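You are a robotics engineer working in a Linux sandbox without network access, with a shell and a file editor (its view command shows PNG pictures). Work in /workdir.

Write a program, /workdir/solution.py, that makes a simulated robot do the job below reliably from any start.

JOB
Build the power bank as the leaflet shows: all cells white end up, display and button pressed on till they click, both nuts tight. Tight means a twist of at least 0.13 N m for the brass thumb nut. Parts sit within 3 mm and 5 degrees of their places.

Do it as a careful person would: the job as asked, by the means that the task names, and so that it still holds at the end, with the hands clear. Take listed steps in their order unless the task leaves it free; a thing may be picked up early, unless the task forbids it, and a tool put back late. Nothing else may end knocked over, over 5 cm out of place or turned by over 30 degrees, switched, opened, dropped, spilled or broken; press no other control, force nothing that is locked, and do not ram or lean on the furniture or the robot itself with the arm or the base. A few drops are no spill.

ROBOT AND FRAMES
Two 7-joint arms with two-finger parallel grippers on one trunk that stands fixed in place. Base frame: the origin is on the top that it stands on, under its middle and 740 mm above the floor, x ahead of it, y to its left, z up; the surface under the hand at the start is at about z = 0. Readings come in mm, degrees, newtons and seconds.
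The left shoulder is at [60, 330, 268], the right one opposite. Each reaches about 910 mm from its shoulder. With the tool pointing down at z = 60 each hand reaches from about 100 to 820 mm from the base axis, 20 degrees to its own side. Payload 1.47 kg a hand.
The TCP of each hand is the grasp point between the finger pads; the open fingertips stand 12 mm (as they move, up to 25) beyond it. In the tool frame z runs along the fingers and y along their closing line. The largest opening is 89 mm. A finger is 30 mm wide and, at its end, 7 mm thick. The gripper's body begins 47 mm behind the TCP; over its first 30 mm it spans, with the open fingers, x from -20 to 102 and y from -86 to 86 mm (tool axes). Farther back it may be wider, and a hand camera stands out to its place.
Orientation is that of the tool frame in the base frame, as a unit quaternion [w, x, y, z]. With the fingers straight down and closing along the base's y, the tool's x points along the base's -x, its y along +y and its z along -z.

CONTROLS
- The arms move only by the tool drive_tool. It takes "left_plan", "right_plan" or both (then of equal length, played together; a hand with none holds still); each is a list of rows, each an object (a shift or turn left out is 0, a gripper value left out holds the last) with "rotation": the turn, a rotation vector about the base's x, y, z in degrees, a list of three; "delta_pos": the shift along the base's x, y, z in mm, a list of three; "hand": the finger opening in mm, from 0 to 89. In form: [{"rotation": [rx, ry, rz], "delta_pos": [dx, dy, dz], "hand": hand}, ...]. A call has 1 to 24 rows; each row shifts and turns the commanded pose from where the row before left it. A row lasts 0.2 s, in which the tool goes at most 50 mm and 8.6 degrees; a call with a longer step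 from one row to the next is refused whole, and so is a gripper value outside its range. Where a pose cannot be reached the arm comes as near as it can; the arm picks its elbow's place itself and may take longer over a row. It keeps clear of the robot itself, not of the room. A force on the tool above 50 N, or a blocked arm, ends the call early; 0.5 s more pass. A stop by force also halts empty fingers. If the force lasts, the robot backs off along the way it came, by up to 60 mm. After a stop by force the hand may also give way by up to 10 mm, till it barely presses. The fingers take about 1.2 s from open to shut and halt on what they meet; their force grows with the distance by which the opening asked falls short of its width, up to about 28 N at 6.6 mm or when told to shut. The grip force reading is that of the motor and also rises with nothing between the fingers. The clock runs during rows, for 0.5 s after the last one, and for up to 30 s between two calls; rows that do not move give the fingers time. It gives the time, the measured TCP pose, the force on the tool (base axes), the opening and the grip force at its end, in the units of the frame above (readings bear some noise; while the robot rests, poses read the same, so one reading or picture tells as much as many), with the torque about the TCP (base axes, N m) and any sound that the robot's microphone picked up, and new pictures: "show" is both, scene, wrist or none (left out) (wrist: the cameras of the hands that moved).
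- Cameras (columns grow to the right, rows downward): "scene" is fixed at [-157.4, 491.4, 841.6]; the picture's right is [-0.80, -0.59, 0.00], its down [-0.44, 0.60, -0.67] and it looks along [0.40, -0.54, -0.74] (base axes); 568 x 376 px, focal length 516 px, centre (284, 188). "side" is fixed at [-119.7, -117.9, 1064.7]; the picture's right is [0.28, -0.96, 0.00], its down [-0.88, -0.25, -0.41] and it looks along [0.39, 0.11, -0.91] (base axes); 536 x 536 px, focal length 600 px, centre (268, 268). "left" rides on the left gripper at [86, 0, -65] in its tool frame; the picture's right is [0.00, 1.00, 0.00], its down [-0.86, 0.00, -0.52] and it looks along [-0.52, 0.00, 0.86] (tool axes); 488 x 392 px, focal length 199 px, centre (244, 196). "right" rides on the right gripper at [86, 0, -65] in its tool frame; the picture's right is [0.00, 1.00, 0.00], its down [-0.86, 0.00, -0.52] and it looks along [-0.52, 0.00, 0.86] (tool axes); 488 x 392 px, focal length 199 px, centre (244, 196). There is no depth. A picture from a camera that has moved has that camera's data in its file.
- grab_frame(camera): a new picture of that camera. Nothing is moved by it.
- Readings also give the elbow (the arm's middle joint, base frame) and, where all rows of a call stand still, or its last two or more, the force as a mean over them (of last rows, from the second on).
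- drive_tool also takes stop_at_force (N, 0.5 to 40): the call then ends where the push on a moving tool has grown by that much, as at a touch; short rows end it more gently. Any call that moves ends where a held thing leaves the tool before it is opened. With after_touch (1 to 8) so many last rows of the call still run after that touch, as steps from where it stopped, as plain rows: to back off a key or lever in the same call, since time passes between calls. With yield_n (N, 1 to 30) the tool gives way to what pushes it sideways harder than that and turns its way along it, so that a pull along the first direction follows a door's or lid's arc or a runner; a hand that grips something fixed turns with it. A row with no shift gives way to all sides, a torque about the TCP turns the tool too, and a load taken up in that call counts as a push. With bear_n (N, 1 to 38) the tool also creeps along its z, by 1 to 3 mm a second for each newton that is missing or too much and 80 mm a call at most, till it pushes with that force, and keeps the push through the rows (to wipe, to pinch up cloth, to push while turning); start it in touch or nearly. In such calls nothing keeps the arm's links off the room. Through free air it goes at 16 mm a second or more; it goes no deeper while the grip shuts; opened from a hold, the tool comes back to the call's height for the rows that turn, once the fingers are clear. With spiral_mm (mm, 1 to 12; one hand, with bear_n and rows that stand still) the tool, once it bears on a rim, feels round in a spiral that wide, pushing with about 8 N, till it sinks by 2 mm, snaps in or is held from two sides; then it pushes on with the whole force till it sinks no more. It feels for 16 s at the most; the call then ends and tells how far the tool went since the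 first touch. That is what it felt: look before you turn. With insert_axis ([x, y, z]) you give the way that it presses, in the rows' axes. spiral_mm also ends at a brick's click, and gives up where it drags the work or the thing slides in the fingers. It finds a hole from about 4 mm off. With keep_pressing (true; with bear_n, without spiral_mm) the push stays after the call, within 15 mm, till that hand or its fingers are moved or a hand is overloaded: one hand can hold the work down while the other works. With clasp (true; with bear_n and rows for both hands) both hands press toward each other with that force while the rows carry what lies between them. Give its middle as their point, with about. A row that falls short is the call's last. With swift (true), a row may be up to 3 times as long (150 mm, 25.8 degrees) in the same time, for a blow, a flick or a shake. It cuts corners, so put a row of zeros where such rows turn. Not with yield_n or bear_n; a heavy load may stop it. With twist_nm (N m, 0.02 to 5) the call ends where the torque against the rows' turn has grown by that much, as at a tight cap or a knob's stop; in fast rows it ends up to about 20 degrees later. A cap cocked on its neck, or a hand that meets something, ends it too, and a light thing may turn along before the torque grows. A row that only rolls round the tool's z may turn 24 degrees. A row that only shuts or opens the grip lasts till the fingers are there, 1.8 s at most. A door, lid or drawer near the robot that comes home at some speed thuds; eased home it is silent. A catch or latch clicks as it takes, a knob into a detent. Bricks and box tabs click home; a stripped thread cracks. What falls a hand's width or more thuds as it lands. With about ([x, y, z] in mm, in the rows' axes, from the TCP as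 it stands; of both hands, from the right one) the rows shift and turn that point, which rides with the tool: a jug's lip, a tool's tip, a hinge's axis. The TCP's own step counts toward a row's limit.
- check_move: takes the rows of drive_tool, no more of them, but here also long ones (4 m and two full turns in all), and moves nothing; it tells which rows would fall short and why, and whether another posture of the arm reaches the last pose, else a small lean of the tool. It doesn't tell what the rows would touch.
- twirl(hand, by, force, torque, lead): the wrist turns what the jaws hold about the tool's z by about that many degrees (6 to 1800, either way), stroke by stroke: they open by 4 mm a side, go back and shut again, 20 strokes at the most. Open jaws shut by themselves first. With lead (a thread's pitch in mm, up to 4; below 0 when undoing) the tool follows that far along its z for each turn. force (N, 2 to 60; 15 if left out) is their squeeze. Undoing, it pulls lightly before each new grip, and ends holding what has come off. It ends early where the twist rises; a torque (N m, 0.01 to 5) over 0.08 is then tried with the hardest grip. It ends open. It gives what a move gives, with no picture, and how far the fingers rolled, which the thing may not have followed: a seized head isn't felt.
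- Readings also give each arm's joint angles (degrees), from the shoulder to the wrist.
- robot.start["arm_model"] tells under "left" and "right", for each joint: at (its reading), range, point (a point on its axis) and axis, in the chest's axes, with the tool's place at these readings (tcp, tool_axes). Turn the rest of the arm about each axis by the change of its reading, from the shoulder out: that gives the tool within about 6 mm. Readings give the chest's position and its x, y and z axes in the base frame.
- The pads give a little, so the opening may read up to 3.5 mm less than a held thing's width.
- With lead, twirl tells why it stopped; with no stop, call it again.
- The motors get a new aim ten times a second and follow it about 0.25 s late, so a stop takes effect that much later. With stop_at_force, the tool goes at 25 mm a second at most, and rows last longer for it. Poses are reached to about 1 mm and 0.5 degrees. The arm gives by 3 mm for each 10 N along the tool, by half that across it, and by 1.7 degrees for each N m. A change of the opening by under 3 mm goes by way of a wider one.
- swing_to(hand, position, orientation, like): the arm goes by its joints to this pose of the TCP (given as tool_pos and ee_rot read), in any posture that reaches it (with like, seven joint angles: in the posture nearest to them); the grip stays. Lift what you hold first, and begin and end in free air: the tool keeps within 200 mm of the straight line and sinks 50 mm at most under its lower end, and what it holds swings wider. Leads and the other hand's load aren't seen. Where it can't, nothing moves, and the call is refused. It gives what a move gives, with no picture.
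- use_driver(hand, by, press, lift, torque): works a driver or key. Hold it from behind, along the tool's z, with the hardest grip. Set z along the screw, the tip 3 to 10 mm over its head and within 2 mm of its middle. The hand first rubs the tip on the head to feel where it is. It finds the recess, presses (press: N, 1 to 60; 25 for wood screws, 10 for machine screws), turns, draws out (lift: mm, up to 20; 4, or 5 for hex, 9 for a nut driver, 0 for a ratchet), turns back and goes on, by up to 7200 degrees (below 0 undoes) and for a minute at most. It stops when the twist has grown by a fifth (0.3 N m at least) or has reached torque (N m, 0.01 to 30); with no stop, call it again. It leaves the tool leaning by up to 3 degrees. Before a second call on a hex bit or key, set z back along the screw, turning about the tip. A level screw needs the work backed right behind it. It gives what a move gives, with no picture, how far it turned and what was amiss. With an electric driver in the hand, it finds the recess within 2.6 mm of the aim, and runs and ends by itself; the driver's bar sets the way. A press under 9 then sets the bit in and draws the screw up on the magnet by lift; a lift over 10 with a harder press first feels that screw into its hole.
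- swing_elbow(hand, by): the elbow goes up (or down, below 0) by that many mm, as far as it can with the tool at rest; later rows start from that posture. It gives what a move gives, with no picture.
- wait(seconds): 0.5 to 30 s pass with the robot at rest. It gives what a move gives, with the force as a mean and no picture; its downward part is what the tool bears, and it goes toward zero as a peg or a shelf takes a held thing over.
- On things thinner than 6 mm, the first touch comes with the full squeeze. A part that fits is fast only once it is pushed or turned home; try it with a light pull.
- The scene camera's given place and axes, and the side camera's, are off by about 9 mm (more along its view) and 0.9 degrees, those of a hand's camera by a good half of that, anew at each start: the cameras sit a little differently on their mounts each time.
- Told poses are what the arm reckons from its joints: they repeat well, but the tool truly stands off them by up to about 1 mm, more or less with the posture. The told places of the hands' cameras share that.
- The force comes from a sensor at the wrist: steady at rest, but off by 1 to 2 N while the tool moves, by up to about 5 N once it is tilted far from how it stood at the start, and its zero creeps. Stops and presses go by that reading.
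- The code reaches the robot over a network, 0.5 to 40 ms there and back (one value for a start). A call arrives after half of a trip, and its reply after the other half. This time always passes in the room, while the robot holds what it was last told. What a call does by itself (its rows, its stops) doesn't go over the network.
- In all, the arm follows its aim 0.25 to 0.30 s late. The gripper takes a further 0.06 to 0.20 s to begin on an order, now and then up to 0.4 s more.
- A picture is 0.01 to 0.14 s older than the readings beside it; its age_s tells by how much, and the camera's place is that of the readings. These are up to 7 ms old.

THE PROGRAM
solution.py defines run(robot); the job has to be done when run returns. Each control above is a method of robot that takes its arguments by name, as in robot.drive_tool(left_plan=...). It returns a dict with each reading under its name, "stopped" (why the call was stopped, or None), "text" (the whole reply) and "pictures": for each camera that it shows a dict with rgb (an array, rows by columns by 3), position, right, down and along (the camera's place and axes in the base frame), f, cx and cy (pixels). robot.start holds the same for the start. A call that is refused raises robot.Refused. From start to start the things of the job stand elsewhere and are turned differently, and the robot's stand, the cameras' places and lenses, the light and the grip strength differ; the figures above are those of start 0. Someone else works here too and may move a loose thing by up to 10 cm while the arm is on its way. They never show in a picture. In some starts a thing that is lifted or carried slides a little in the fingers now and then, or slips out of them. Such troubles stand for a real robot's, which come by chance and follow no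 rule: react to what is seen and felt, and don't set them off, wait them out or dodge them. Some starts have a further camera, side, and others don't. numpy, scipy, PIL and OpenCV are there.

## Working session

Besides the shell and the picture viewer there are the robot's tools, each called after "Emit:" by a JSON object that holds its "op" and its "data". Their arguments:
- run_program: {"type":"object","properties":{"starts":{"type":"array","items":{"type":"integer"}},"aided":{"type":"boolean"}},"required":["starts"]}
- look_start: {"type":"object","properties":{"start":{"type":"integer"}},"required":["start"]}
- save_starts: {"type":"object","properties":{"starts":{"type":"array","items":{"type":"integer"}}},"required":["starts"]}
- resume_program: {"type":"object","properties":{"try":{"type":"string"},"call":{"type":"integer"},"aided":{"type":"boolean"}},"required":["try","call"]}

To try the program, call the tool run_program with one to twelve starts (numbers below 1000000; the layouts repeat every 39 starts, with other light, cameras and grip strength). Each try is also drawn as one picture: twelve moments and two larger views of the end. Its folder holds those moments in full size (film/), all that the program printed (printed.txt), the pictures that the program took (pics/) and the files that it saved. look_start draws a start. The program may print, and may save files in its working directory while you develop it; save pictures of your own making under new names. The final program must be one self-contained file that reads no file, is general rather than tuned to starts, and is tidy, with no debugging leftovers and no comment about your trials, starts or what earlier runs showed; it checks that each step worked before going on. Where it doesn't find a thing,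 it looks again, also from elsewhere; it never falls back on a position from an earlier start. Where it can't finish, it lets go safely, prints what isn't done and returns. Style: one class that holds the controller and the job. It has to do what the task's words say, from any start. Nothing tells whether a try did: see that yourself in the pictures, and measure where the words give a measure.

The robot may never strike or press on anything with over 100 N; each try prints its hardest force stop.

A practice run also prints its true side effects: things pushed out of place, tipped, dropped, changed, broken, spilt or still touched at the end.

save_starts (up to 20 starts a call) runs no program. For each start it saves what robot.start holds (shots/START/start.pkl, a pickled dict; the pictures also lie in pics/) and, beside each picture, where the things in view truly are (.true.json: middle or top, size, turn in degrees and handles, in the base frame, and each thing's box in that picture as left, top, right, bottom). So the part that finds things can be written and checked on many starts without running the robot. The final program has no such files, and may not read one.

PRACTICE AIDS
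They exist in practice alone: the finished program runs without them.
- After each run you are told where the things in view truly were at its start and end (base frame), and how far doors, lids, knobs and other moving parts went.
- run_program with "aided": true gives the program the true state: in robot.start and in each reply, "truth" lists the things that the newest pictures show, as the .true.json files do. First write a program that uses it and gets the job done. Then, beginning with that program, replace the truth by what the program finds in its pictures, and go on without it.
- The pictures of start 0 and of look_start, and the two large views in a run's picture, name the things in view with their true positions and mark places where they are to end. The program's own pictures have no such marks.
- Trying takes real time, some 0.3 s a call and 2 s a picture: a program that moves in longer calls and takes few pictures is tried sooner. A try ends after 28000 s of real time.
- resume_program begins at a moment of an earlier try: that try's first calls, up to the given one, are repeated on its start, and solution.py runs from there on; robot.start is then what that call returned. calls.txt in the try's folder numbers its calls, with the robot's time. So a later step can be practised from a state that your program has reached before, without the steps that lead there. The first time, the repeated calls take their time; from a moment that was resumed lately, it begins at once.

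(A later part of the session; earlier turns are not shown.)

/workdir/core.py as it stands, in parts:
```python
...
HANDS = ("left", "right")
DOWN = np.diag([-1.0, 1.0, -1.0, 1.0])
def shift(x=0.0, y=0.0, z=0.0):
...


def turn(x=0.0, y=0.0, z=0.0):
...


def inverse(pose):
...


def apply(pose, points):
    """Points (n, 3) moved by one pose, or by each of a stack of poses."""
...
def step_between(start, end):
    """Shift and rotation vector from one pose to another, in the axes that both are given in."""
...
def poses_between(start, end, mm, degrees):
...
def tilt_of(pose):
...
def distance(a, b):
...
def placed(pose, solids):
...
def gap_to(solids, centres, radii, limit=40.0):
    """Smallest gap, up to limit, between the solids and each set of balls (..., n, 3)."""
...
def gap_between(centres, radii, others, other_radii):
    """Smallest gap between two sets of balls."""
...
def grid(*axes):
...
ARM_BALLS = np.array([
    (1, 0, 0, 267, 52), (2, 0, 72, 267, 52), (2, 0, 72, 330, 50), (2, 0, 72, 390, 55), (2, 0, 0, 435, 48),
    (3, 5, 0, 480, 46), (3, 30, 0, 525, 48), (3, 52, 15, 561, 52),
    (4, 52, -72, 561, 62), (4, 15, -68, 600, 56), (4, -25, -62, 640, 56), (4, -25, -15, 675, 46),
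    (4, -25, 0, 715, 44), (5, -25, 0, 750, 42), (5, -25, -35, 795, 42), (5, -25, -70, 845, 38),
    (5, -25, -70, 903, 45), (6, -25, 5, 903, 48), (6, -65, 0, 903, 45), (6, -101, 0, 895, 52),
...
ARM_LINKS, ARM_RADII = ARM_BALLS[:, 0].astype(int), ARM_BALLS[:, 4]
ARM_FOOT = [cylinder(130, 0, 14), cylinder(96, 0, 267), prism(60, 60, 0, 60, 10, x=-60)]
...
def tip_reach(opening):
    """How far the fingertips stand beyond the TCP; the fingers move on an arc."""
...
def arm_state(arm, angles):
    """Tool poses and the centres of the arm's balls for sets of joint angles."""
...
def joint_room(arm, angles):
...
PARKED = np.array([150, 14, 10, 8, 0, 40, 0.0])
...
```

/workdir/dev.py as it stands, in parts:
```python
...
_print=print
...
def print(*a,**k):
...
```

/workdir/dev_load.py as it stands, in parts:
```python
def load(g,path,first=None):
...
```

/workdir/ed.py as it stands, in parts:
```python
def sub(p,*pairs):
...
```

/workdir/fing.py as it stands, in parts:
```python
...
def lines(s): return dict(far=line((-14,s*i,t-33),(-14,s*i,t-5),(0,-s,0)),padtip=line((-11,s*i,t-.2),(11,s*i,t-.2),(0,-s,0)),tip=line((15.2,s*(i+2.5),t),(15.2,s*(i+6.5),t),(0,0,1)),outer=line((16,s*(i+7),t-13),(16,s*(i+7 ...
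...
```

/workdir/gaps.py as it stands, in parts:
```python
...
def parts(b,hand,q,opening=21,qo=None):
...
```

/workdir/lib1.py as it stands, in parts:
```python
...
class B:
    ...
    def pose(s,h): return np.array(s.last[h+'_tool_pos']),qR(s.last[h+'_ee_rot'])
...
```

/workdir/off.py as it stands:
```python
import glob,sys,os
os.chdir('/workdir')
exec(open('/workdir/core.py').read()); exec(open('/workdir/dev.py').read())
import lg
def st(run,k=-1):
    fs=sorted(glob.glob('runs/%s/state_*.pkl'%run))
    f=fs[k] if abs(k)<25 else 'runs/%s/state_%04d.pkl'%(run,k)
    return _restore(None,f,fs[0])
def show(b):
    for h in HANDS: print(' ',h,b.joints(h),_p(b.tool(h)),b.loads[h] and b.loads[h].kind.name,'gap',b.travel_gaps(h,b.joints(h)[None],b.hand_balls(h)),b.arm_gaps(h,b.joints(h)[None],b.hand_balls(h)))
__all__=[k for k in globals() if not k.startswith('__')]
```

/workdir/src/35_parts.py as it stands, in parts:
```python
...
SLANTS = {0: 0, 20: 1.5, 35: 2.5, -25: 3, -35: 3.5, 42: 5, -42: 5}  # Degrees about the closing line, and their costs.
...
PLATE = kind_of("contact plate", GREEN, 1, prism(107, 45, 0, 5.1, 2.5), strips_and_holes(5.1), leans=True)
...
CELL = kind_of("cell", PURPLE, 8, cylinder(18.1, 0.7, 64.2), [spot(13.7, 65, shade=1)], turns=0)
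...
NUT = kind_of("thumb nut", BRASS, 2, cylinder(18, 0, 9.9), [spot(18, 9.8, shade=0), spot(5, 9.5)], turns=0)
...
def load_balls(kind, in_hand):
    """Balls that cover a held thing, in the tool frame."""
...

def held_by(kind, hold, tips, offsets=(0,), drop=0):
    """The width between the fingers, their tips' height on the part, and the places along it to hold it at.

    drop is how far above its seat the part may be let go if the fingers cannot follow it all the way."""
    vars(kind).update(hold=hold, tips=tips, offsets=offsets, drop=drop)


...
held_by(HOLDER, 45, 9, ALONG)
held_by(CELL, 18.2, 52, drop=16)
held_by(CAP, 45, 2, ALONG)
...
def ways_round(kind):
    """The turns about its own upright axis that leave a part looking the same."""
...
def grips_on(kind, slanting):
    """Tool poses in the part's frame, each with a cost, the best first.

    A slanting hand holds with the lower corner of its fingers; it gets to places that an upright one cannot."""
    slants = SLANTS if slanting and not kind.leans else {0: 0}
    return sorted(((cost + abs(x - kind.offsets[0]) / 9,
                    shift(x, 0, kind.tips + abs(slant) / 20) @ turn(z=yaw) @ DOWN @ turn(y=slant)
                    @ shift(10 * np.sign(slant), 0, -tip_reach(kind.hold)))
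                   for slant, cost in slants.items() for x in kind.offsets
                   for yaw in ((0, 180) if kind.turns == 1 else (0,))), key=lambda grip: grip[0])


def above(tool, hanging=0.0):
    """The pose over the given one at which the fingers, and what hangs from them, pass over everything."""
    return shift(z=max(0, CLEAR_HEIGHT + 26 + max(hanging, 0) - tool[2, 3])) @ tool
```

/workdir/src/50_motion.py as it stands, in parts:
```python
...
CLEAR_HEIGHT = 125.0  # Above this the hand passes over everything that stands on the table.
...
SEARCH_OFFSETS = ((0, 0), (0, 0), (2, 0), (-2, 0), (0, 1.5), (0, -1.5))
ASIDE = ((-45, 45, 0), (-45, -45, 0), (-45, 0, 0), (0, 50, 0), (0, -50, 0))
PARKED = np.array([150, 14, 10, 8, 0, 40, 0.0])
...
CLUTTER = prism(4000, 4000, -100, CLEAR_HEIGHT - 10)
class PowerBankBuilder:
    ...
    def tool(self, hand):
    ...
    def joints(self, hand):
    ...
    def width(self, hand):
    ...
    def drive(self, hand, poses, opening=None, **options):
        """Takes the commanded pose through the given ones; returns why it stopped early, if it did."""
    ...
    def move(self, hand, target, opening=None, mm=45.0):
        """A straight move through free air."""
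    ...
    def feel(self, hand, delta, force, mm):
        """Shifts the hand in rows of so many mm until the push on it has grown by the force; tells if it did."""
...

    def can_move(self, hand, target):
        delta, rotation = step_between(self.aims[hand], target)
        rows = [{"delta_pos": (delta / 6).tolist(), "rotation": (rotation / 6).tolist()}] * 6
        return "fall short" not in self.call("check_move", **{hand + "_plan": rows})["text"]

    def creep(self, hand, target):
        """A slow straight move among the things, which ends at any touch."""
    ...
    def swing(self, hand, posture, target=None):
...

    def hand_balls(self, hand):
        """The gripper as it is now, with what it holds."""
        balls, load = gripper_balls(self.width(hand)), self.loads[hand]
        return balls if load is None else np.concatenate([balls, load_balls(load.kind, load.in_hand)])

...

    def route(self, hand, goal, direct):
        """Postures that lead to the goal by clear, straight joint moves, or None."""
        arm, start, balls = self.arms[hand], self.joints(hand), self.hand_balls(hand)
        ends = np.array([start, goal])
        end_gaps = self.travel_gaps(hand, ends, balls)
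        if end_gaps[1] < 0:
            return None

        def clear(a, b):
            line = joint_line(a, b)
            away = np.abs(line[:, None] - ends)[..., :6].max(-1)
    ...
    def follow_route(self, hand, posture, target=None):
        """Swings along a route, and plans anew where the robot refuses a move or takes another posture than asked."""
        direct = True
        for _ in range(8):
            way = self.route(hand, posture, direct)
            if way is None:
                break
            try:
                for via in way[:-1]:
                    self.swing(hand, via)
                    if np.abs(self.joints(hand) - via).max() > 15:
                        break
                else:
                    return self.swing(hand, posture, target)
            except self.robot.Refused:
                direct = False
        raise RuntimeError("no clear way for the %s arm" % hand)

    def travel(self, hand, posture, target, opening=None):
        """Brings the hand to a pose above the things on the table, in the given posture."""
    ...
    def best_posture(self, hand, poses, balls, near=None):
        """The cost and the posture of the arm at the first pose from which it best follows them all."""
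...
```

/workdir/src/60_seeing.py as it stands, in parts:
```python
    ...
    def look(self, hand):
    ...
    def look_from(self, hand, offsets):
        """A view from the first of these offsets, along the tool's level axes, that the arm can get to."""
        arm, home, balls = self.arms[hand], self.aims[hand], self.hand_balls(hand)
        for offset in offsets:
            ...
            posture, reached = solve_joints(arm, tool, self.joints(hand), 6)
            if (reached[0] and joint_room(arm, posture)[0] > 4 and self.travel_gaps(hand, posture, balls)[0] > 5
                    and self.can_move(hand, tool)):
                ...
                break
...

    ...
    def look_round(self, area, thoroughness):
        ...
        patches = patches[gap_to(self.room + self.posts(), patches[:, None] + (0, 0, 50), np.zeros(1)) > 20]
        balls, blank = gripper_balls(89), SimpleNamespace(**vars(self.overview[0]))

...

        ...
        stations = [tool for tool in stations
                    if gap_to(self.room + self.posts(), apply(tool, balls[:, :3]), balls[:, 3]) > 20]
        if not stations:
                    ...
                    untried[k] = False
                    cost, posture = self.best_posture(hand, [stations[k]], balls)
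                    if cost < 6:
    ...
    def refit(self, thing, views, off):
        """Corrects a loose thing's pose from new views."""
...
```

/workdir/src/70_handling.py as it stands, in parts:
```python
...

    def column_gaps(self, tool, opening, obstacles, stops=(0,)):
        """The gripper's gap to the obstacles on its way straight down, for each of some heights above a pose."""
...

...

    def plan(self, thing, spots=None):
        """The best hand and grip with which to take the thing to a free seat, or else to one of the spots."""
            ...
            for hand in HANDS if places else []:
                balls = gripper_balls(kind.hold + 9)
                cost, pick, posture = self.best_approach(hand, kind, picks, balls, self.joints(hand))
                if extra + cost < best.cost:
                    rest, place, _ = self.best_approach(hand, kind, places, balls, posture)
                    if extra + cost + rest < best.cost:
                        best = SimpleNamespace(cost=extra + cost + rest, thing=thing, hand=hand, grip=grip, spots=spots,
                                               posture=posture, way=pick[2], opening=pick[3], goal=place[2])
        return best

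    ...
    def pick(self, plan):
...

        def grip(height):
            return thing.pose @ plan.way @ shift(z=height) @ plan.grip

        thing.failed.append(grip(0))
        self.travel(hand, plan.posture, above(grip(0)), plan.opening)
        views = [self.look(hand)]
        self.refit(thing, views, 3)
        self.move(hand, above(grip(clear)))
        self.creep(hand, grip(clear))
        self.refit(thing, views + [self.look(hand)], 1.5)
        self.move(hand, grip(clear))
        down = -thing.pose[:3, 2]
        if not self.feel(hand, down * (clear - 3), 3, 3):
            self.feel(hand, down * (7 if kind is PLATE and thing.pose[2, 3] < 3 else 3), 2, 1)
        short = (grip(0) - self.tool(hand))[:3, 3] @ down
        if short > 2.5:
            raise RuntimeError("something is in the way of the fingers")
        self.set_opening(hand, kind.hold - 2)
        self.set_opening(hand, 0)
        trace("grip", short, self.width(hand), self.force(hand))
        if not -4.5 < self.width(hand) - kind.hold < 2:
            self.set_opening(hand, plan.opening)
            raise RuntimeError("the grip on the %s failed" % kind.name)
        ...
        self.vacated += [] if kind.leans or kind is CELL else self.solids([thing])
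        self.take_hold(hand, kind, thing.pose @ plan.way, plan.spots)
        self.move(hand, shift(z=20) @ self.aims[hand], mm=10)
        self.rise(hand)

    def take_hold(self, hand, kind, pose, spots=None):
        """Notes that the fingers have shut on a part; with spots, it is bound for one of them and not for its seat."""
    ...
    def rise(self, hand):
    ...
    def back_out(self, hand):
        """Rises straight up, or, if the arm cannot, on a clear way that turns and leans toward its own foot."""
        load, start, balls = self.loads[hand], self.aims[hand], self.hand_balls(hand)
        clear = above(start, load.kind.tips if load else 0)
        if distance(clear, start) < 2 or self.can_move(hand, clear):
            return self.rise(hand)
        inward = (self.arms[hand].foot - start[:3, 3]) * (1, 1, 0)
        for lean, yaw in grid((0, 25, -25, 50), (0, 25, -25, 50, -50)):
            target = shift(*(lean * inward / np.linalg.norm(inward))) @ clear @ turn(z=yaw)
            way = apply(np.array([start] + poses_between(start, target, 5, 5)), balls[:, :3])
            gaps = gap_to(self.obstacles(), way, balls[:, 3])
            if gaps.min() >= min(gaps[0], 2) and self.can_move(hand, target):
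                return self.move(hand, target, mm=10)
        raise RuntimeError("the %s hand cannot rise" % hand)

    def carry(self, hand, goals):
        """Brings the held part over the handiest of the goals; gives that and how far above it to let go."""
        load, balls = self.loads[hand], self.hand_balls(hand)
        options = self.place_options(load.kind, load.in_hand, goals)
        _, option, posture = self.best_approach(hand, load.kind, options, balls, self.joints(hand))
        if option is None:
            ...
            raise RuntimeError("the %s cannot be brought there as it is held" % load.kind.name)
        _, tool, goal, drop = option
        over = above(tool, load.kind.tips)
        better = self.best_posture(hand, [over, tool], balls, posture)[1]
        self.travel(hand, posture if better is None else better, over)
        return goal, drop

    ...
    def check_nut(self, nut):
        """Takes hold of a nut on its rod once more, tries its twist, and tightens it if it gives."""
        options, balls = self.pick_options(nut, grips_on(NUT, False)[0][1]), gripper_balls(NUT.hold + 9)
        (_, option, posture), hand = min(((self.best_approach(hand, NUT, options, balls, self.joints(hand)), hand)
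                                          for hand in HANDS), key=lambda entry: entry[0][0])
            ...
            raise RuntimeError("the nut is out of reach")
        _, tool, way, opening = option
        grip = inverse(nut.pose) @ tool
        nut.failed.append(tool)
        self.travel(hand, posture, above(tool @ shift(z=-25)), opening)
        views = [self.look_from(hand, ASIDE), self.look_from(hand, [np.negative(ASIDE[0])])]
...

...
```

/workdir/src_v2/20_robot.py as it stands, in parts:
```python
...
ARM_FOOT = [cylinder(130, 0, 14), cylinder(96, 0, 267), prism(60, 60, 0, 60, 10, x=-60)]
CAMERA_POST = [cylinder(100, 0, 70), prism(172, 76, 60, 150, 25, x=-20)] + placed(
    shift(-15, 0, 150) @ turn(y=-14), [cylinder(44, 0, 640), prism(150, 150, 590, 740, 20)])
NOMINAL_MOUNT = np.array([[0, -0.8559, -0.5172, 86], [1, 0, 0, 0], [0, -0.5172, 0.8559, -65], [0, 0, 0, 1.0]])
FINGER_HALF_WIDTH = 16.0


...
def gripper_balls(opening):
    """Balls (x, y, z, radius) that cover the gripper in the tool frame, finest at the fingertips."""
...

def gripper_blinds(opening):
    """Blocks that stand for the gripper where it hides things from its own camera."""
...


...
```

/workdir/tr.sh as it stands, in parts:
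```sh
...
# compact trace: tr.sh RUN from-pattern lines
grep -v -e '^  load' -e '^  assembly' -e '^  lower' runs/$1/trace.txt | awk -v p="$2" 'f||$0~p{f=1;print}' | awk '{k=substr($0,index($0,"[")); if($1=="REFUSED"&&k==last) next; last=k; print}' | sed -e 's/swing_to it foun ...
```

```bash
cd /workdir && export OMP_NUM_THREADS=1 && cat > ck6.py <<'E'
from off import *
from off import _print
import pickle
def hull(opening):
    tip=tip_reach(opening)
    half=np.array([(0,opening/2+3,tip-12,30),(0,0.39*opening+7,tip-35,33),(0,0.39*opening+47,tip-84,19)])
    return np.concatenate([half,half*(1,-1,1,1),[(-6,0,-103,61),(84,0,-84,36)]])
FOOT=np.array([(16,0,69,58),(8,0,147,53),(3,0,270,63)],float)
def g2(arms,hand,q,qo,op):
    tools,c=arm_state(arms[hand],q); H=hull(op); hc=apply(tools,H[:,:3]); other=HANDS[hand=='left']
    oc=arm_state(arms[other],qo)[1][0]; low=(ARM_LINKS>1)&(ARM_LINKS<4); wr=ARM_LINKS>4
    f=np.concatenate([FOOT[:,:3]+arms[h].foot for h in HANDS]); fr=np.tile(FOOT[:,3],2)
    return np.array([gap_between(hc,H[:,3],f,fr),np.minimum(gap_between(hc,H[:,3],c[:,low],ARM_RADII[low]),gap_between(hc,H[:,3],oc[low],ARM_RADII[low])),
      gap_between(c[:,wr],ARM_RADII[wr]-6,f,fr),gap_between(c[:,wr],ARM_RADII[wr]-6,c[:,low],ARM_RADII[low])])[:,0]
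if __name__=='__main__':
    R=[r for r in pickle.load(open('bound.pkl','rb')) if r['what']!='post' and r['deg']<1 and r['short']<=8.5]
    g=np.array([g2(r['arms'],r['hand'],r['q'],r['qo'],r['op']) for r in R])
    for k in range(4): s=g.argmin(1)==k; _print(k,s.sum(),np.percentile(g[s,k],[1,5,25,50,75,90,95,99]) if s.any() else '')
    arms=R[0]['arms']; seen={}
    for f in glob.glob('runs/03[3478]*/swings.txt'):
        for l in open(f):
            w=l.split(); v=np.array(w[2:],float); ok=not np.isnan(v[14])
            seen.setdefault((w[1],)+tuple((v[14:21] if ok else v[7:14]).round()),[0,0,v[14:21] if ok else v[7:14]])[int(ok)]+=1
    A=np.array([np.r_[bad,good,g2(arms,k[0],q,PARKED,25)] for k,(bad,good,q) in seen.items()])
    _print('accepted lowest',[np.sort(A[A[:,1]>0,2+k])[:7].round() for k in range(4)])
    B=A[(A[:,1]==0)]; _print(len(B)); _print(B[B[:,2:].min(1)<35].round().astype(int).tolist())
E
python3 ck6.py
```

```text
0 1262 [-9.43 -4.81 -1.69  0.1   1.64  3.7   5.78 10.42]
1 20 [-19.61 -19.51 -16.01  -4.77   1.56   2.74   3.83   4.35]
2 54 [-12.92  -6.78  -2.45  -0.59   4.67   8.92  11.56  17.03]
3 28 [-14.37 -11.47  -5.89  -2.06   0.01   2.26   4.89   5.67]
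accepted lowest [array([-6., -5., -4., -3., -0.,  1.,  2.]), array([23., 23., 26., 30., 30., 30., 31.]), array([48., 52., 52., 55., 56., 65., 66.]), array([70., 77., 78., 78., 79., 79., 79.])]
22
[[1, 0, 6, 116, 96, 117], [48, 0, 7, 96, 91, 117], [24, 0, -4, 94, 77, 118], [8, 0, -4, 94, 77, 118], [8, 0, -3, 82, 86, 117], [8, 0, -14, 85, 73, 117], [24, 0, -3, 82, 86, 117], [24, 0, -15, 34, 72, 92], [8, 0, -14, 84, 73, 117], [14, 0, 4, 79, 75, 117]]
```

```bash
cd /workdir && export OMP_NUM_THREADS=1 && awk '$1>=692 && $1<=718 && $NF!=0' runs/037_start11/swings.txt | awk '{printf "%s %s from",$1,$2; for(i=3;i<=9;i++) printf " %.0f",$i; printf " to"; for(i=10;i<=16;i++) printf " %.0f",$i; printf " got"; for(i=17;i<=23;i++) printf " %.0f",$i; print ""}' | tail -3; grep -n -B6 -A12 'REFUSED' runs/037_start7/trace.txt | grep -v -e ' load' -e assembly| sed -e 's/swing_to it found no way there; nothing moved//' | cut -c1-120 | head -22; cat > t9.py <<'E'
from gaps import *
from off import _print
b=st('037_start11',-1)
for l in open('runs/037_start11/swings.txt'):
    w=l.split(); v=np.array(w[2:],float)
    if w[0]=='714':
        for q in list(np.linspace(v[:7],v[7:14],6))+[v[14:21]]: _print(q.round(),parts(b,'right',q), arm_state(b.arms['right'],q)[1][0][[8,13,16]].round().tolist())
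E
python3 t9.py
```

```text
716 right from 109 -34 -9 50 10 97 17 to 150 14 10 8 0 40 17 got 150 14 10 8 1 40 16
717 left from 150 14 11 7 -1 41 74 to 89 -6 7 40 -6 67 73 got 88 -6 7 41 -5 66 73
718 left from 88 -6 7 41 -5 66 73 to 54 29 8 40 -8 69 73 got 55 30 5 38 -6 70 72
35-== checkpoint base call 72 t 152.1
36---- contact plate 72 152.1 cpu 45
37-  plan contact plate right 14.88 54 0.0 None
38-  refit plate (249.9 -398.8 8.1 y67.3 t0.7) [0.26 -0.55 -0.30|0.19 0.46 0.10] 0.85/273
39-  refit plate (249.7 -399.2 7.9 y67.2 t0.3) [-0.38 -0.04 -0.13|-0.28 -0.65 -0.04] 0.82/563
40-  grip 1.37 44.9 [-0.2 -0.1  0.4]
41:  REFUSED 93  [ 63. -38. -48. 117. 138.  22.  67.]
42:  REFUSED 95  [ 62. -10. -12. 123.  66.  16.  70.]
43:  REFUSED 96  [ 65. -19.  -9. 145.  54.  27. 112.]
44:  REFUSED 97  [ 64. -40.   3. 108.  47.  40.  63.]
45:  REFUSED 99  [ 71.  -1.  -0. 132.  -0.  50.  41.]
46:  REFUSED 100  [ 88. -22. -21. 102.  22.   9.  62.]
47:  REFUSED 101  [ 77. -19. -12.  98.  -6.  46.  56.]
48:  REFUSED 102  [ 86. -11. -26. 115. 100.  15.  51.]
49-!! Trouble: no clear way for the right arm.
50:  REFUSED 104  [ 71.  -1.  -0. 132.  -0.  50.  41.]
51:  REFUSED 105  [ 78. -31. -13. 120.  33.  51.  64.]
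52:  REFUSED 106  [ 85.  -9.   0. 127.  65.   2.  62.]
53:  REFUSED 108  [ 71.  -1.  -0. 132.  -0.  50.  41.]
61-(-0.6 0.1)(-0.4 -0.1)(-0.2 -0.2)  lower 103.0 102.36 [-0.2 -0.1 -0.1]
62-  lower 11.0 10.26 [-0.3 -0.2  0.5]
64-  seated plate (198.9 80.1 2.4 y-150.0 t0.3) [0.03 -0.14 -0.63|0.04 -0.28 0.03] 0.83/249
[ 50. -16.  -9.  76.   1.  75.  17.] (411.9 -38.9 677.6 y15.7 t44.5) hand_l5 54 l5_l3 111 hand_ofoot 200 arm_ofoot 200 [[94.0, -414.0, 561.0], [146.0, -282.0, 725.0], [295.0, -249.0, 796.0]]
[ 67. -21.  -9.  69.   4.  81.  17.] (277.4 -7.5 747.9 y29.0 t50.8) hand_l5 53 l5_l3 111 hand_ofoot 200 arm_ofoot 200 [[107.0, -423.0, 556.0], [102.0, -314.0, 743.0], [228.0, -255.0, 838.0]]
[ 83. -26.  -9.  62.   6.  87.  17.] (154.1 -35.0 805.0 y42.1 t57.2) hand_l5 53 l5_l3 111 hand_post 195 hand_l4 199 [[128.0, -430.0, 550.0], [85.0, -366.0, 752.0], [185.0, -294.0, 866.0]]
[100. -30.  -9.  54.   8.  93.  17.] (66.3 -108.8 847.1 y54.9 t63.5) hand_l5 53 l5_l3 111 hand_post 148 hand_l4 192 [[157.0, -429.0, 541.0], [101.0, -423.0, 750.0], [179.0, -349.0, 880.0]]
[116. -35.  -9.  47.  10.  99.  18.] (29.9 -206.4 872.5 y67.1 t69.8) hand_l5 53 l5_l3 111 hand_post 173 hand_l4 181 [[191.0, -418.0, 531.0], [151.0, -468.0, 738.0], [215.0, -400.0, 878.0]]
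[132. -40.  -9.  40.  12. 105.  18.] (48.4 -301.1 880.4 y78.1 t75.9) hand_l5 53 l5_l3 111 hand_l4 170 hand_ofoot 200 [[225.0, -393.0, 519.0], [226.0, -486.0, 714.0], [285.0, -425.0, 860.0]]
[109. -34.  -9.  50.  10.  97.  17.] (36.5 -172.3 865.9 y63.1 t67.8) hand_l5 53 l5_l3 111 hand_post 154 hand_l4 185 [[178.0, -426.0, 534.0], [129.0, -456.0, 743.0], [198.0, -385.0, 879.0]]
```

```bash
cd /workdir && export OMP_NUM_THREADS=1 && cat > t9.py <<'E'
from gaps import *
from ck6 import g2
from off import _print
for r in sorted(glob.glob('runs/03[78]*')):
    b=st(r[5:],0); _print(r[14:],'wall %.0f back %.0f'%(b.room[0].pose[1,3]+100,b.room[1].pose[0,3]-100),end='; ')
b=st('037_start7',0); _print()
for l in open('runs/037_start7/swings.txt'):
    w=l.split(); v=np.array(w[2:],float)
    if 92<int(w[0])<113: _print(w[0],v[:7].round(),v[7:14].round(),v[14:21].round() if v[-1] else 'X',parts(b,'right',v[:7],45)[-60:] if w[0]=='93' else '')
E
python3 t9.py | sed 's/  */ /g'; ls runs/037_start11/film | head -20 | tr '\n' ' '
```

```text
0 wall -494 back 694; 1 wall -492 back 692; 11 wall -546 back 746; 12 wall -492 back 742; 18 wall -944 back 742; 19 wall -742 back 740; 21 wall -892 back 690; 3 wall -542 back 742; 35 wall -544 back 744; 4 wall -494 back 742; 7 wall -742 back 740; 9 wall -542 back 742; 13 wall -544 back 742; 15 wall -542 back 742; 16 wall -542 back 742; 17 wall -492 back 692; 20 wall -492 back 692; 22 wall -542 back 742; 23 wall -544 back 742; 24 wall -592 back 740; 25 wall -642 back 744; 26 wall -542 back 742; 27 wall -592 back 692; 5 wall -492 back 692; 
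93 [ 48. -32. -49. 150. 151. -56. 133.] [ 63. -38. -48. 117. 138. 22. 67.] X 2.7 y67.4 t0.5) hand_l5 53 hand_foot 74 hand_l1 84 l7_l1 111
94 [ 48. -32. -49. 150. 151. -56. 133.] [ 80. -24. -9. 112. 132. -23. 121.] [ 78. -23. -8. 112. 134. -23. 119.] 
95 [ 78. -23. -8. 112. 134. -23. 119.] [ 62. -10. -12. 123. 66. 16. 70.] X 
96 [ 78. -23. -8. 112. 134. -23. 119.] [ 65. -19. -9. 145. 54. 27. 112.] X 
97 [ 78. -23. -8. 112. 134. -23. 119.] [ 64. -40. 4. 108. 47. 40. 63.] X 
98 [ 78. -23. -8. 112. 134. -23. 119.] [ 86. -29. -2. 140. 125. -19. 77.] [ 86. -29. -2. 140. 128. -19. 74.] 
99 [ 86. -29. -2. 140. 128. -19. 74.] [ 71. -1. -0. 132. -0. 50. 41.] X 
100 [ 86. -29. -2. 140. 128. -19. 74.] [ 88. -22. -21. 102. 22. 9. 62.] X 
101 [ 86. -29. -2. 140. 128. -19. 74.] [ 77. -19. -12. 98. -6. 46. 56.] X 
102 [ 86. -29. -2. 140. 128. -19. 74.] [ 86. -11. -26. 115. 100. 15. 51.] X 
104 [ 86. -29. -2. 140. 128. -19. 74.] [ 71. -1. -0. 132. -0. 50. 41.] X 
105 [ 86. -29. -2. 140. 128. -19. 74.] [ 78. -31. -13. 120. 33. 51. 64.] X 
106 [ 86. -29. -2. 140. 128. -19. 74.] [ 84. -9. 0. 127. 65. 2. 62.] X 
107 [ 86. -29. -2. 140. 128. -19. 74.] [ 77. -24. -9. 113. 131. -5. 68.] [ 75. -24. -8. 113. 130. -4. 70.] 
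108 [ 75. -24. -8. 113. 130. -4. 70.] [ 71. -1. -0. 132. -0. 50. 41.] X 
109 [ 75. -24. -8. 113. 130. -4. 70.] [ 70. -24. -26. 111. 68. 2. 50.] [ 68. -23. -25. 110. 70. 2. 48.] 
110 [ 68. -23. -25. 110. 70. 2. 48.] [ 71. -1. -0. 132. -0. 50. 41.] [ 73. -1. -2. 132. -0. 50. 41.] 
00_0s.png 01_43s.png 02_99s.png 03_166s.png 04_252s.png 05_317s.png 06_439s.png 07_545s.png 08_751s.png 09_1025s.png 10_1139s.png 11_1306s.png 
```

```bash
cd /workdir && export OMP_NUM_THREADS=1 && python3 - <<'E'
import cv2,numpy as np
a=[cv2.imread(f) for f in('runs/037_start11/film/09_1025s.png','runs/037_start11/film/10_1139s.png')]
print(a[0].shape); cv2.imwrite('v/x.png',np.hstack(a))
from off import *
b=st('037_start11',0); c=arm_state(b.arms['right'],[109,-34,-9,50,10,97,17])[1][0]
import builtins; builtins.print(np.c_[ARM_LINKS,c,c[:,1]-ARM_RADII][7:18].round())
E
grep -n '^71[3-7] ' runs/037_start11/calls.txt
```

```text
(400, 640, 3)
[[   3.   93. -445.  541. -497.]
 [   4.  178. -428.  534. -490.]
 [   4.  183. -452.  582. -508.]
 [   4.  186. -479.  632. -535.]
 [   4.  141. -478.  669. -524.]
 [   4.  128. -469.  709. -513.]
 [   5.  129. -459.  742. -501.]
 [   5.  162. -433.  781. -475.]
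 [   5.  196. -406.  824. -444.]
 [   5.  197. -389.  879. -434.]
 [   6.  128. -416.  890. -464.]]
713:713 1225.7 s swing_to
714:714 1227.3 s swing_to
715:715 1228.4 s swing_to
716:716 1229.7 s swing_to
717:717 1231.9 s swing_to
```

View /workdir/v/x.png

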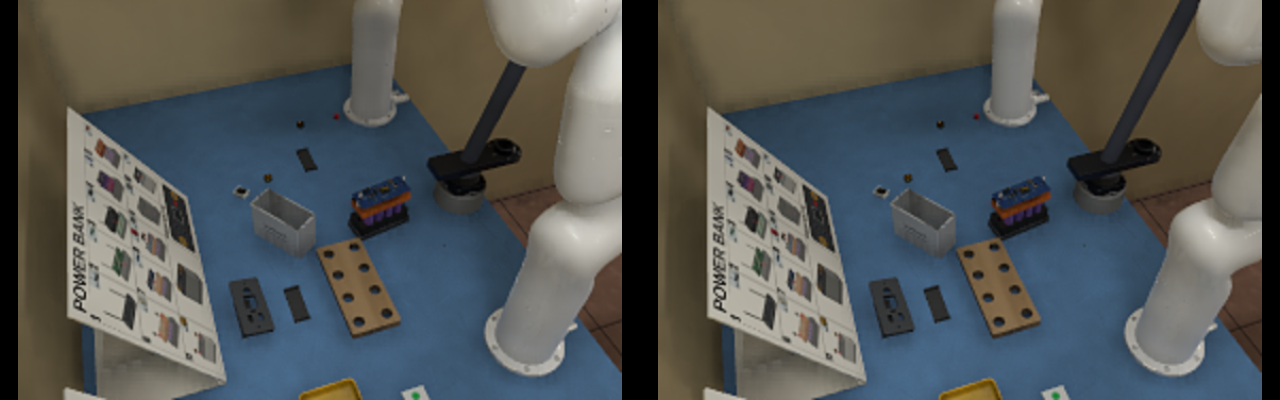

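```bash
cd /workdir && export OMP_NUM_THREADS=1 && cp -r src src_v3 && python3 - <<'E'
from ed import sub
sub('20_robot.py',
("""CAMERA_POST = [""","""FOOT_HULL = np.array([(16, 0, 69, 58), (14, 0, 147, 47), (-10, 0, 149, 56), (3, 0, 270, 63)], float)
CAMERA_POST = ["""),
("""def gripper_blinds(""","""def gripper_hull(opening):
    \"\"\"Coarse balls round the gripper that the robot does not let into FOOT_HULL or into an arm.\"\"\"
    tip = tip_reach(opening)
    half = np.array([(0, opening / 2 + 3, tip - 12, 30), (0, 0.39 * opening + 7, tip - 35, 33),
                     (0, 0.39 * opening + 47, tip - 84, 19)])
    return np.concatenate([half, half * (1, -1, 1, 1), [(-6, 0, -103, 61), (84, 0, -84, 36)]])


def gripper_blinds("""),
("FINGER_HALF_WIDTH = 16.0\n",""))
sub('35_parts.py',
("""def held_by(""","""def hand_shape(opening, load=None):
    \"\"\"The gripper with what it holds, as balls in the tool frame.\"\"\"
    balls = gripper_balls(opening)
    if load:
        balls = np.concatenate([balls, load_balls(load.kind, load.in_hand)])
    return SimpleNamespace(centres=balls[:, :3], radii=balls[:, 3], bulk=balls[balls[:, 3] > 5], hull=gripper_hull(opening))


def held_by("""),
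("""    A slanting hand holds with the lower corner of its fingers; it gets to places that an upright one cannot.\"\"\"
    slants = SLANTS if slanting and not kind.leans else {0: 0}
    return sorted(((cost + abs(x - kind.offsets[0]) / 9,
                    shift(x, 0, kind.tips + abs(slant) / 20) @ turn(z=yaw) @ DOWN @ turn(y=slant)
                    @ shift(10 * np.sign(slant), 0, -tip_reach(kind.hold)))
                   for slant, cost in slants.items() for x in kind.offsets
                   for yaw in ((0, 180) if kind.turns == 1 else (0,))), key=lambda grip: grip[0])
""","""    A slanting hand gets to places that an upright one cannot. It holds a low part with the lower corner
    of its fingers, a tall one with the upper corner.\"\"\"
    slants = SLANTS if slanting and not kind.leans else {0: 0}
    corner = -6 if kind.tips > 30 else 10
    return sorted(((cost + abs(x - kind.offsets[0]) / 9,
                    shift(x, 0, kind.tips + abs(slant) / 20) @ turn(z=yaw) @ DOWN @ turn(y=slant)
                    @ shift(corner * np.sign(slant), 0, -tip_reach(kind.hold)))
                   for slant, cost in slants.items() for x in kind.offsets
                   for yaw in ((0, 180) if kind.turns == 1 else (0,))), key=lambda grip: grip[0])
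"""),
("""def above(tool, hanging=0.0):
    \"\"\"The pose over the given one at which the fingers, and what hangs from them, pass over everything.\"\"\"
    return shift(z=max(0, CLEAR_HEIGHT + 26 + max(hanging, 0) - tool[2, 3])) @ tool
""","""def lifted(tool, height, upright=np.inf):
    \"\"\"The tool raised by a height: straight up at first, and beyond upright mm back along its own axis.\"\"\"
    slanting = max(0, height - upright)
    return shift(*(tool[:3, 2] * slanting / tool[2, 2])) @ shift(z=height - slanting) @ tool


def above(tool, hanging=0.0, upright=np.inf):
    \"\"\"The pose over the given one at which the fingers, and what hangs from them, pass over everything.\"\"\"
    return lifted(tool, max(0, CLEAR_HEIGHT + 26 + max(hanging, 0) - tool[2, 3]), upright)


def upright_rise(thing):
    \"\"\"How far a part has to go straight up before it may go sideways; a cell may stand in the rack.\"\"\"
    return 20 if thing.kind is CELL and thing.racked else 3
"""))
E
grep -n "balls" src/50_motion.py src/60_seeing.py src/70_handling.py | cut -c1-60 | wc -l
```

```text
38
```

```bash
cd /workdir && export OMP_NUM_THREADS=1 && python3 - <<'E'
from ed import sub
sub('35_parts.py',
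("""

def upright_rise(thing):
    \"\"\"How far a part has to go straight up before it may go sideways; a cell may stand in the rack.\"\"\"
    return 20 if thing.kind is CELL and thing.racked else 3
""",""),
("""def held_by(kind, hold, tips, offsets=(0,), drop=0):""","""def held_by(kind, hold, tips, offsets=(0,), drop=0, upright=3):"""),
("""all the way.\"\"\"
    vars(kind).update(hold=hold, tips=tips, offsets=offsets, drop=drop)""","""all the way;
    upright is how far it has to be lifted straight up before it may go sideways.\"\"\"
    vars(kind).update(hold=hold, tips=tips, offsets=offsets, drop=drop, upright=upright)"""),
("held_by(CELL, 18.2, 52, drop=16)","held_by(CELL, 18.2, 52, drop=16, upright=20)"))
s=open('src/50_motion.py').read()
a=s.index('    def hand_balls('); b=s.index('    def route(')
s=s[:a]+'''    def shape(self, hand):
        return hand_shape(self.width(hand), self.loads[hand])

    def foot(self, hand):
        return placed(shift(*self.arms[hand].foot), ARM_FOOT)

    def posts(self):
        return CAMERA_POST + self.foot("left") + self.foot("right")

    def arm_gaps(self, hand, postures, shape):
        """For each posture, how much more than the least safe gap arm and hand have to the room and the robot."""
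        other = HANDS[hand == "left"]
        tools, centres = arm_state(self.arms[hand], postures)

        def links(chosen):
            return centres[:, chosen], ARM_RADII[chosen]

        feet = np.concatenate([FOOT_HULL[:, :3] + arm.foot for arm in self.arms.values()]), np.tile(FOOT_HULL[:, 3], 2)
        hull = apply(tools, shape.hull[:, :3]), shape.hull[:, 3]
        bulk = apply(tools, shape.bulk[:, :3]), shape.bulk[:, 3]
        wrist = links(ARM_BALLS[:, 3] > 780)
        parked = self.parked[other][ARM_LINKS > 1], ARM_RADII[ARM_LINKS > 1]
        return np.minimum.reduce([
            np.where(gap_to([CLUTTER], centres, ARM_RADII) > 0, gap_to(self.room, centres, ARM_RADII, 60.0) - 10, -1),
            gap_to(CAMERA_POST, centres, ARM_RADII),
            gap_to(self.foot(other), centres, ARM_RADII, 60.0) - 22,
            gap_between(centres, ARM_RADII, self.parked[other], ARM_RADII) - 22,
            gap_between(*wrist, *feet) - 5,
            gap_between(*wrist, *links((ARM_LINKS == 2) | (ARM_LINKS == 3))) - 5,
            gap_between(*hull, *feet) - 2,
            gap_between(*hull, *links((ARM_LINKS == 2) | (ARM_LINKS == 3))) - 5,
            gap_between(*hull, *parked) - 5,
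            gap_between(*bulk, *links((ARM_LINKS < 6) & (ARM_BALLS[:, 3] < 800))) - 12])

    def travel_gaps(self, hand, postures, shape):
        """For each posture the smallest gap of arm and hand on a way above the things on the table."""
        other = HANDS[hand == "left"]
        tools, centres = arm_state(self.arms[hand], postures)
        hand_centres = apply(tools, shape.centres)
        solids = self.room + self.posts() + [CLUTTER]
        gap = np.minimum(self.arm_gaps(hand, postures, shape), gap_to(solids, hand_centres, shape.radii))
        other_tool, other_centres = arm_state(self.arms[other], self.joints(other))
        other_centres = np.concatenate([other_centres[0], apply(other_tool[0], [(0, 0, -40), (20, 0, -100)])])
        other_radii = np.r_[ARM_RADII, 95, 100]
        coarse = (shape.radii > 5) | (np.arange(len(shape.radii)) % 4 == 0)
        return np.minimum(gap, gap_between(np.concatenate([centres, hand_centres[:, coarse]], 1),
                                           np.r_[ARM_RADII, shape.radii[coarse]], other_centres, other_radii))

'''+s[b:]
a=s.index('    def route(')
s=s[:a]+s[a:].replace('self.hand_balls(hand)','self.shape(hand)').replace('balls','shape')
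s=s.replace("gap, room = self.arm_gaps(hand, current, shape), joint_room(arm, current)","gap, room = self.arm_gaps(hand, current, shape) - 5, joint_room(arm, current)")
s=s.replace("""        direct = True
        for _ in range(8):
            way = self.route(hand, posture, direct)
            if way is None:
                break""","""        direct, last_moves = True, 0
        for _ in range(14):
            way = self.route(hand, posture, direct)
            if way is None or last_moves > 4:
                break""").replace("""                else:
                    return self.swing(hand, posture, target)""","""                else:
                    last_moves += 1
                    return self.swing(hand, posture, target)""")
open('src/50_motion.py','w').write(s)
sub('60_seeing.py',
("arm, home, balls = self.arms[hand], self.aims[hand], self.hand_balls(hand)","arm, home, shape = self.arms[hand], self.aims[hand], self.shape(hand)"),
("self.travel_gaps(hand, posture, balls)[0] > 5","self.travel_gaps(hand, posture, shape)[0] > 5"),
("balls, blank = gripper_balls(89), ","shape, blank = hand_shape(89), "),
("apply(tool, balls[:, :3]), balls[:, 3]) > 20]","apply(tool, shape.centres), shape.radii) > 20]"),
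("[stations[k]], balls)","[stations[k]], shape)"))
s=open('src/70_handling.py').read()
a=s.index('    def column_gaps('); b=s.index('    def plan(')
s=s[:a]+'''    def column_gaps(self, tool, opening, obstacles, stops=(0,), upright=np.inf):
        """The gripper's gap to the obstacles on its way down, for each of some heights above a pose."""
        shape = hand_shape(opening)
        way = np.array([lifted(tool, rise, upright) for rise in np.r_[stops, max(stops) + RISES]])
        gaps = gap_to(obstacles, apply(way, shape.centres), shape.radii, 12.0)
        gaps = np.minimum(gaps, (apply(way, shape.bulk[:, :3])[..., 2] - shape.bulk[:, 3]).min(1) - 3)
        return np.minimum.accumulate(gaps[::-1])[::-1][:len(stops)]

    def best_approach(self, hand, options, shape, near):
        """Of options for coming down, the cheapest that the arm can follow, with the arm's posture at its top."""
        best = np.inf, None, None
        for option in sorted(options, key=lambda option: option.cost):
            if option.cost + 0.8 < best[0]:
                cost, posture = self.best_posture(hand, option.way, shape, near)
                best = min(best, (option.cost + cost, option, posture), key=lambda entry: entry[0])
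        return best

    def pick_options(self, thing, grip):
        kind, obstacles, options = thing.kind, self.obstacles(thing), []
        load = load_balls(kind, inverse(grip))
        for turned in ways_round(kind):
            tool = thing.pose @ turned @ grip
            way = [above(tool, kind.tips, kind.upright), lifted(tool, kind.upright), tool]
            if self.column_gaps(tool, kind.hold + 5, self.solids([thing]), upright=kind.upright)[0] < 0:
                continue
            if tilt_of(tool) > 15 and gap_to(obstacles, apply(np.array(poses_between(way[1], way[0], 15, 9)),
                                                              load[:, :3]), load[:, 3]).min() < 2:
                continue
            gaps = {play: self.column_gaps(tool, kind.hold + play, obstacles, upright=kind.upright)[0] for play in (9, 5)}
            costs = [(1.5 * (play == 5) + 0.06 * max(0, 12 - gap) ** 2, play) for play, gap in gaps.items() if gap > 0.8]
            tried = sum(distance(tool, pose) < 5 and tool[:3, 0] @ pose[:3, 0] > 0.9 for pose in thing.failed)
            if costs:
                options.append(SimpleNamespace(cost=min(costs)[0] + 8 * tried, way=way, turned=turned,
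                                               opening=kind.hold + min(costs)[1]))
        return options

    def place_options(self, kind, in_hand, goals, but=None):
        obstacles, options, drops = self.obstacles(but), [], np.arange(kind.drop + 1)
        for goal in [goal @ turned for goal in goals for turned in ways_round(kind)]:
            gaps = self.column_gaps(goal @ inverse(in_hand), kind.hold + 5, obstacles, drops)
            costs = 0.05 * np.maximum(0, 8 - gaps) ** 2 + 5 * np.maximum(0, 1.5 - gaps)
            drop = np.argmin(costs + 0.6 * drops)
            tool = shift(z=drop) @ goal @ inverse(in_hand)
            if gaps[drop] > -0.5:
                options.append(SimpleNamespace(cost=costs[drop] + 0.1 * drop, way=[above(tool, kind.tips), tool],
                                               goal=goal, drop=drop))
        return options

'''+s[b:]
open('src/70_handling.py','w').write(s)
sub('50_motion.py',("ASIDE = (","RISES = np.array([6, 14, 25, 40, 60, 85, 120])\nASIDE = ("))
sub('70_handling.py',
("""                balls = gripper_balls(kind.hold + 9)
                cost, pick, posture = self.best_approach(hand, kind, picks, balls, self.joints(hand))
                if extra + cost < best.cost:
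                    rest, place, _ = self.best_approach(hand, kind, places, balls, posture)""",
"""                cost, pick, posture = self.best_approach(hand, picks, hand_shape(kind.hold + 9), self.joints(hand))
                if extra + cost < best.cost:
                    held = SimpleNamespace(kind=kind, in_hand=inverse(grip))
                    rest, place, _ = self.best_approach(hand, places, hand_shape(kind.hold + 5, held), posture)"""),
("posture=posture, way=pick[2], opening=pick[3], goal=place[2])","posture=posture, turned=pick.turned, opening=pick.opening, goal=place.goal)"),
("""        def grip(height):
            return thing.pose @ plan.way @ shift(z=height) @ plan.grip

        thing.failed.append(grip(0))
        self.travel(hand, plan.posture, above(grip(0)), plan.opening)
        views = [self.look(hand)]
        self.refit(thing, views, 3)
        self.move(hand, above(grip(clear)))
        self.creep(hand, grip(clear))
        self.refit(thing, views + [self.look(hand)], 1.5)
        self.move(hand, grip(clear))
        down = -thing.pose[:3, 2]
        if not self.feel(hand, down * (clear - 3), 3, 3):
            self.feel(hand, down * (7 if kind is PLATE and thing.pose[2, 3] < 3 else 3), 2, 1)
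        short = (grip(0) - self.tool(hand))[:3, 3] @ down
        if short > 2.5:
            raise RuntimeError("something is in the way of the fingers")
""","""        def grip(height):
            return lifted(thing.pose @ plan.turned @ plan.grip, height, kind.upright)

        def feel_down(height, force, mm):
            return self.feel(hand, (grip(height) - self.aims[hand])[:3, 3], force, mm)

        thing.failed.append(grip(0))
        self.travel(hand, plan.posture, above(grip(0), kind.tips, kind.upright), plan.opening)
        views = [self.look(hand)]
        self.refit(thing, views, 3)
        self.move(hand, above(grip(0), kind.tips, kind.upright))
        if not self.can_move(hand, grip(kind.upright), grip(0)):
            raise RuntimeError("the arm cannot get down to the %s that way" % kind.name)
        self.creep(hand, grip(clear))
        self.refit(thing, views + [self.look(hand)], 1.5)
        self.move(hand, grip(clear))
        if not any(feel_down(height, 3, 3) for height in sorted({kind.upright, 3}, reverse=True)):
            feel_down(-4 if kind is PLATE and thing.pose[2, 3] < 3 else 0, 2, 1)
        short = (self.tool(hand) - grip(0))[2, 3]
        if short > 2.5 or np.linalg.norm((self.tool(hand) - grip(0))[:2, 3]) > 4:
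            raise RuntimeError("something is in the way of the fingers")
"""),
("""        self.take_hold(hand, kind, thing.pose @ plan.way, plan.spots)
        self.move(hand, shift(z=20) @ self.aims[hand], mm=10)
        self.rise(hand)
""","""        self.take_hold(hand, kind, thing.pose @ plan.turned, plan.spots)
        way = [lifted(self.aims[hand], height, kind.upright) for height in (3, 10, 20, 35)]
        stopped = self.drive(hand, way + poses_between(way[-1], above(self.aims[hand], kind.tips, kind.upright), 25, 8))
        if stopped:
            raise RuntimeError(stopped)
"""),
("""        \"\"\"Rises straight up, or, if the arm cannot, on a clear way that turns and leans toward its own foot.\"\"\"
        load, start, balls = self.loads[hand], self.aims[hand], self.hand_balls(hand)
        clear = above(start, load.kind.tips if load else 0)
        if distance(clear, start) < 2 or self.can_move(hand, clear):
            return self.rise(hand)
        inward = (self.arms[hand].foot - start[:3, 3]) * (1, 1, 0)
        for lean, yaw in grid((0, 25, -25, 50), (0, 25, -25, 50, -50)):
            target = shift(*(lean * inward / np.linalg.norm(inward))) @ clear @ turn(z=yaw)
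            way = apply(np.array([start] + poses_between(start, target, 5, 5)), balls[:, :3])
            gaps = gap_to(self.obstacles(), way, balls[:, 3])
            if gaps.min() >= min(gaps[0], 2) and self.can_move(hand, target):
                return self.move(hand, target, mm=10)
        raise RuntimeError("the %s hand cannot rise" % hand)
""","""        \"\"\"Rises on a clear way that the arm can take: straight up, along the fingers, or leaning and turning.\"\"\"
        load, start, shape = self.loads[hand], self.aims[hand], self.shape(hand)
        hanging = load.kind.tips if load else 0
        if distance(above(start, hanging), start) < 2:
            return
        inward = (self.arms[hand].foot - start[:3, 3]) * (1, 1, 0)
        targets = [above(start, hanging, 0)] * int(tilt_of(start) > 15) + [
            shift(*(lean * inward / np.linalg.norm(inward))) @ above(start, hanging) @ turn(z=yaw)
            for lean, yaw in grid((0, 25, -25, 50), (0, 25, -25, 50, -50))]

        def scrapes(target):
            way = np.array([start] + poses_between(start, target, 5, 5))
            gaps = gap_to(self.obstacles(), apply(way, shape.centres), shape.radii)
            return gaps.min() < min(gaps[0], 2) - 1

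        for target in sorted(targets, key=lambda target: target is not targets[0] and scrapes(target)):
            if self.can_move(hand, target):
                return self.move(hand, target, mm=15)
        raise RuntimeError("the %s hand cannot rise" % hand)
"""),
("""        load, balls = self.loads[hand], self.hand_balls(hand)
        options = self.place_options(load.kind, load.in_hand, goals)
        _, option, posture = self.best_approach(hand, load.kind, options, balls, self.joints(hand))""",
"""        load, shape = self.loads[hand], self.shape(hand)
        options = self.place_options(load.kind, load.in_hand, goals)
        _, option, posture = self.best_approach(hand, options, shape, self.joints(hand))"""),
("""        _, tool, goal, drop = option
        over = above(tool, load.kind.tips)
        better = self.best_posture(hand, [over, tool], balls, posture)[1]
        self.travel(hand, posture if better is None else better, over)
        return goal, drop""","""        self.travel(hand, posture, option.way[0])
        return option.goal, option.drop"""),
("""        options, balls = self.pick_options(nut, grips_on(NUT, False)[0][1]), gripper_balls(NUT.hold + 9)
        (_, option, posture), hand = min(((self.best_approach(hand, NUT, options, balls, self.joints(hand)), hand)""",
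"""        options, shape = self.pick_options(nut, grips_on(NUT, False)[0][1]), hand_shape(NUT.hold + 9)
        (_, option, posture), hand = min(((self.best_approach(hand, options, shape, self.joints(hand)), hand)"""),
("""        _, tool, way, opening = option
        grip = inverse(nut.pose) @ tool
        nut.failed.append(tool)
        self.travel(hand, posture, above(tool @ shift(z=-25)), opening)""","""        grip = inverse(nut.pose) @ option.way[-1]
        nut.failed.append(option.way[-1])
        self.travel(hand, posture, option.way[0], option.opening)"""))
sub('50_motion.py',("""    def can_move(self, hand, target):
        delta, rotation = step_between(self.aims[hand], target)
        rows = [{"delta_pos": (delta / 6).tolist(), "rotation": (rotation / 6).tolist()}] * 6
""","""    def can_move(self, hand, *targets):
        \"\"\"Asks the robot whether it can take the hand through these poses on straight lines.\"\"\"
        rows = []
        for start, end in zip((self.aims[hand],) + targets, targets):
            delta, rotation = step_between(start, end)
            rows += [{"delta_pos": (delta / 6).tolist(), "rotation": (rotation / 6).tolist()}] * 6
"""))
E
sed -i 's/b.hand_balls(h)/b.shape(h)/g' off.py; ./build.sh; grep -n "balls\b" src/70_handling.py src/60_seeing.py | head; 
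(python3 dry.py 037_start9 037_start11 037_start35 037_start21 > d1.txt 2>&1 &) ; python3 dry.py 037_start19 037_start18 038_start20 > d2.txt 2>&1; sleep 20; cat d1.txt d2.txt | cut -c1-700
```

```text
1798 solution.py
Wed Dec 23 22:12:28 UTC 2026
src/70_handling.py:31:        load = load_balls(kind, inverse(grip))
Traceback (most recent call last):
  File "/workdir/dry.py", line 44, in <module>
    for run in sys.argv[1:]: dry(run)
                             ~~~^^^^^
  File "/workdir/dry.py", line 40, in dry
    t=time.time(); left=b.assemble(); b.clear_hands()
                        ~~~~~~~~~~^^
  File "<string>", line 77, in asm
  File "<string>", line 1773, in assemble
  File "/workdir/dry.py", line 35, in fit_part
    before=s.count(kind); return s.persist(lambda:s.advance(kind),lambda:s.count(kind)>before)
                                 ~~~~~~~~~^^^^^^^^^^^^^^^^^^^^^^^^^^^^^^^^^^^^^^^^^^^^^^^^^^^^
  File "<string>", line 1756, in persist
  File "/workdir/dry.py", line 35, in <lambda>
    before=s.count(kind); return s.persist(lambda:s.advance(kind),lambda:s.count(kind)>before)
                                                  ~~~~~~~~~^^^^^^
  File "<string>", line 1707, in advance
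  File "<string>", line 1413, in choose
  File "<string>", line 1395, in handy_spots
  File "<string>", line 1374, in free_spots
  File "<string>", line 632, in colour_shares
AttributeError: 'float' object has no attribute 'astype'
Traceback (most recent call last):
  File "/workdir/dry.py", line 44, in <module>
    for run in sys.argv[1:]: dry(run)
                             ~~~^^^^^
  File "/workdir/dry.py", line 40, in dry
    t=time.time(); left=b.assemble(); b.clear_hands()
                        ~~~~~~~~~~^^
  File "<string>", line 77, in asm
  File "<string>", line 1773, in assemble
  File "/workdir/dry.py", line 35, in fit_part
    before=s.count(kind); return s.persist(lambda:s.advance(kind),lambda:s.count(kind)>before)
                                 ~~~~~~~~~^^^^^^^^^^^^^^^^^^^^^^^^^^^^^^^^^^^^^^^^^^^^^^^^^^^^
  File "<string>", line 1756, in persist
  File "/workdir/dry.py", line 35, in <lambda>
    before=s.count(kind); return s.persist(lambda:s.advance(kind),lambda:s.count(kind)>before)
                                                  ~~~~~~~~~^^^^^^
  File "<string>", line 1707, in advance
  File "<string>", line 1439, in choose_for_base
  File "<string>", line 1374, in free_spots
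  File "<string>", line 632, in colour_shares
AttributeError: 'float' object has no attribute 'astype'
```

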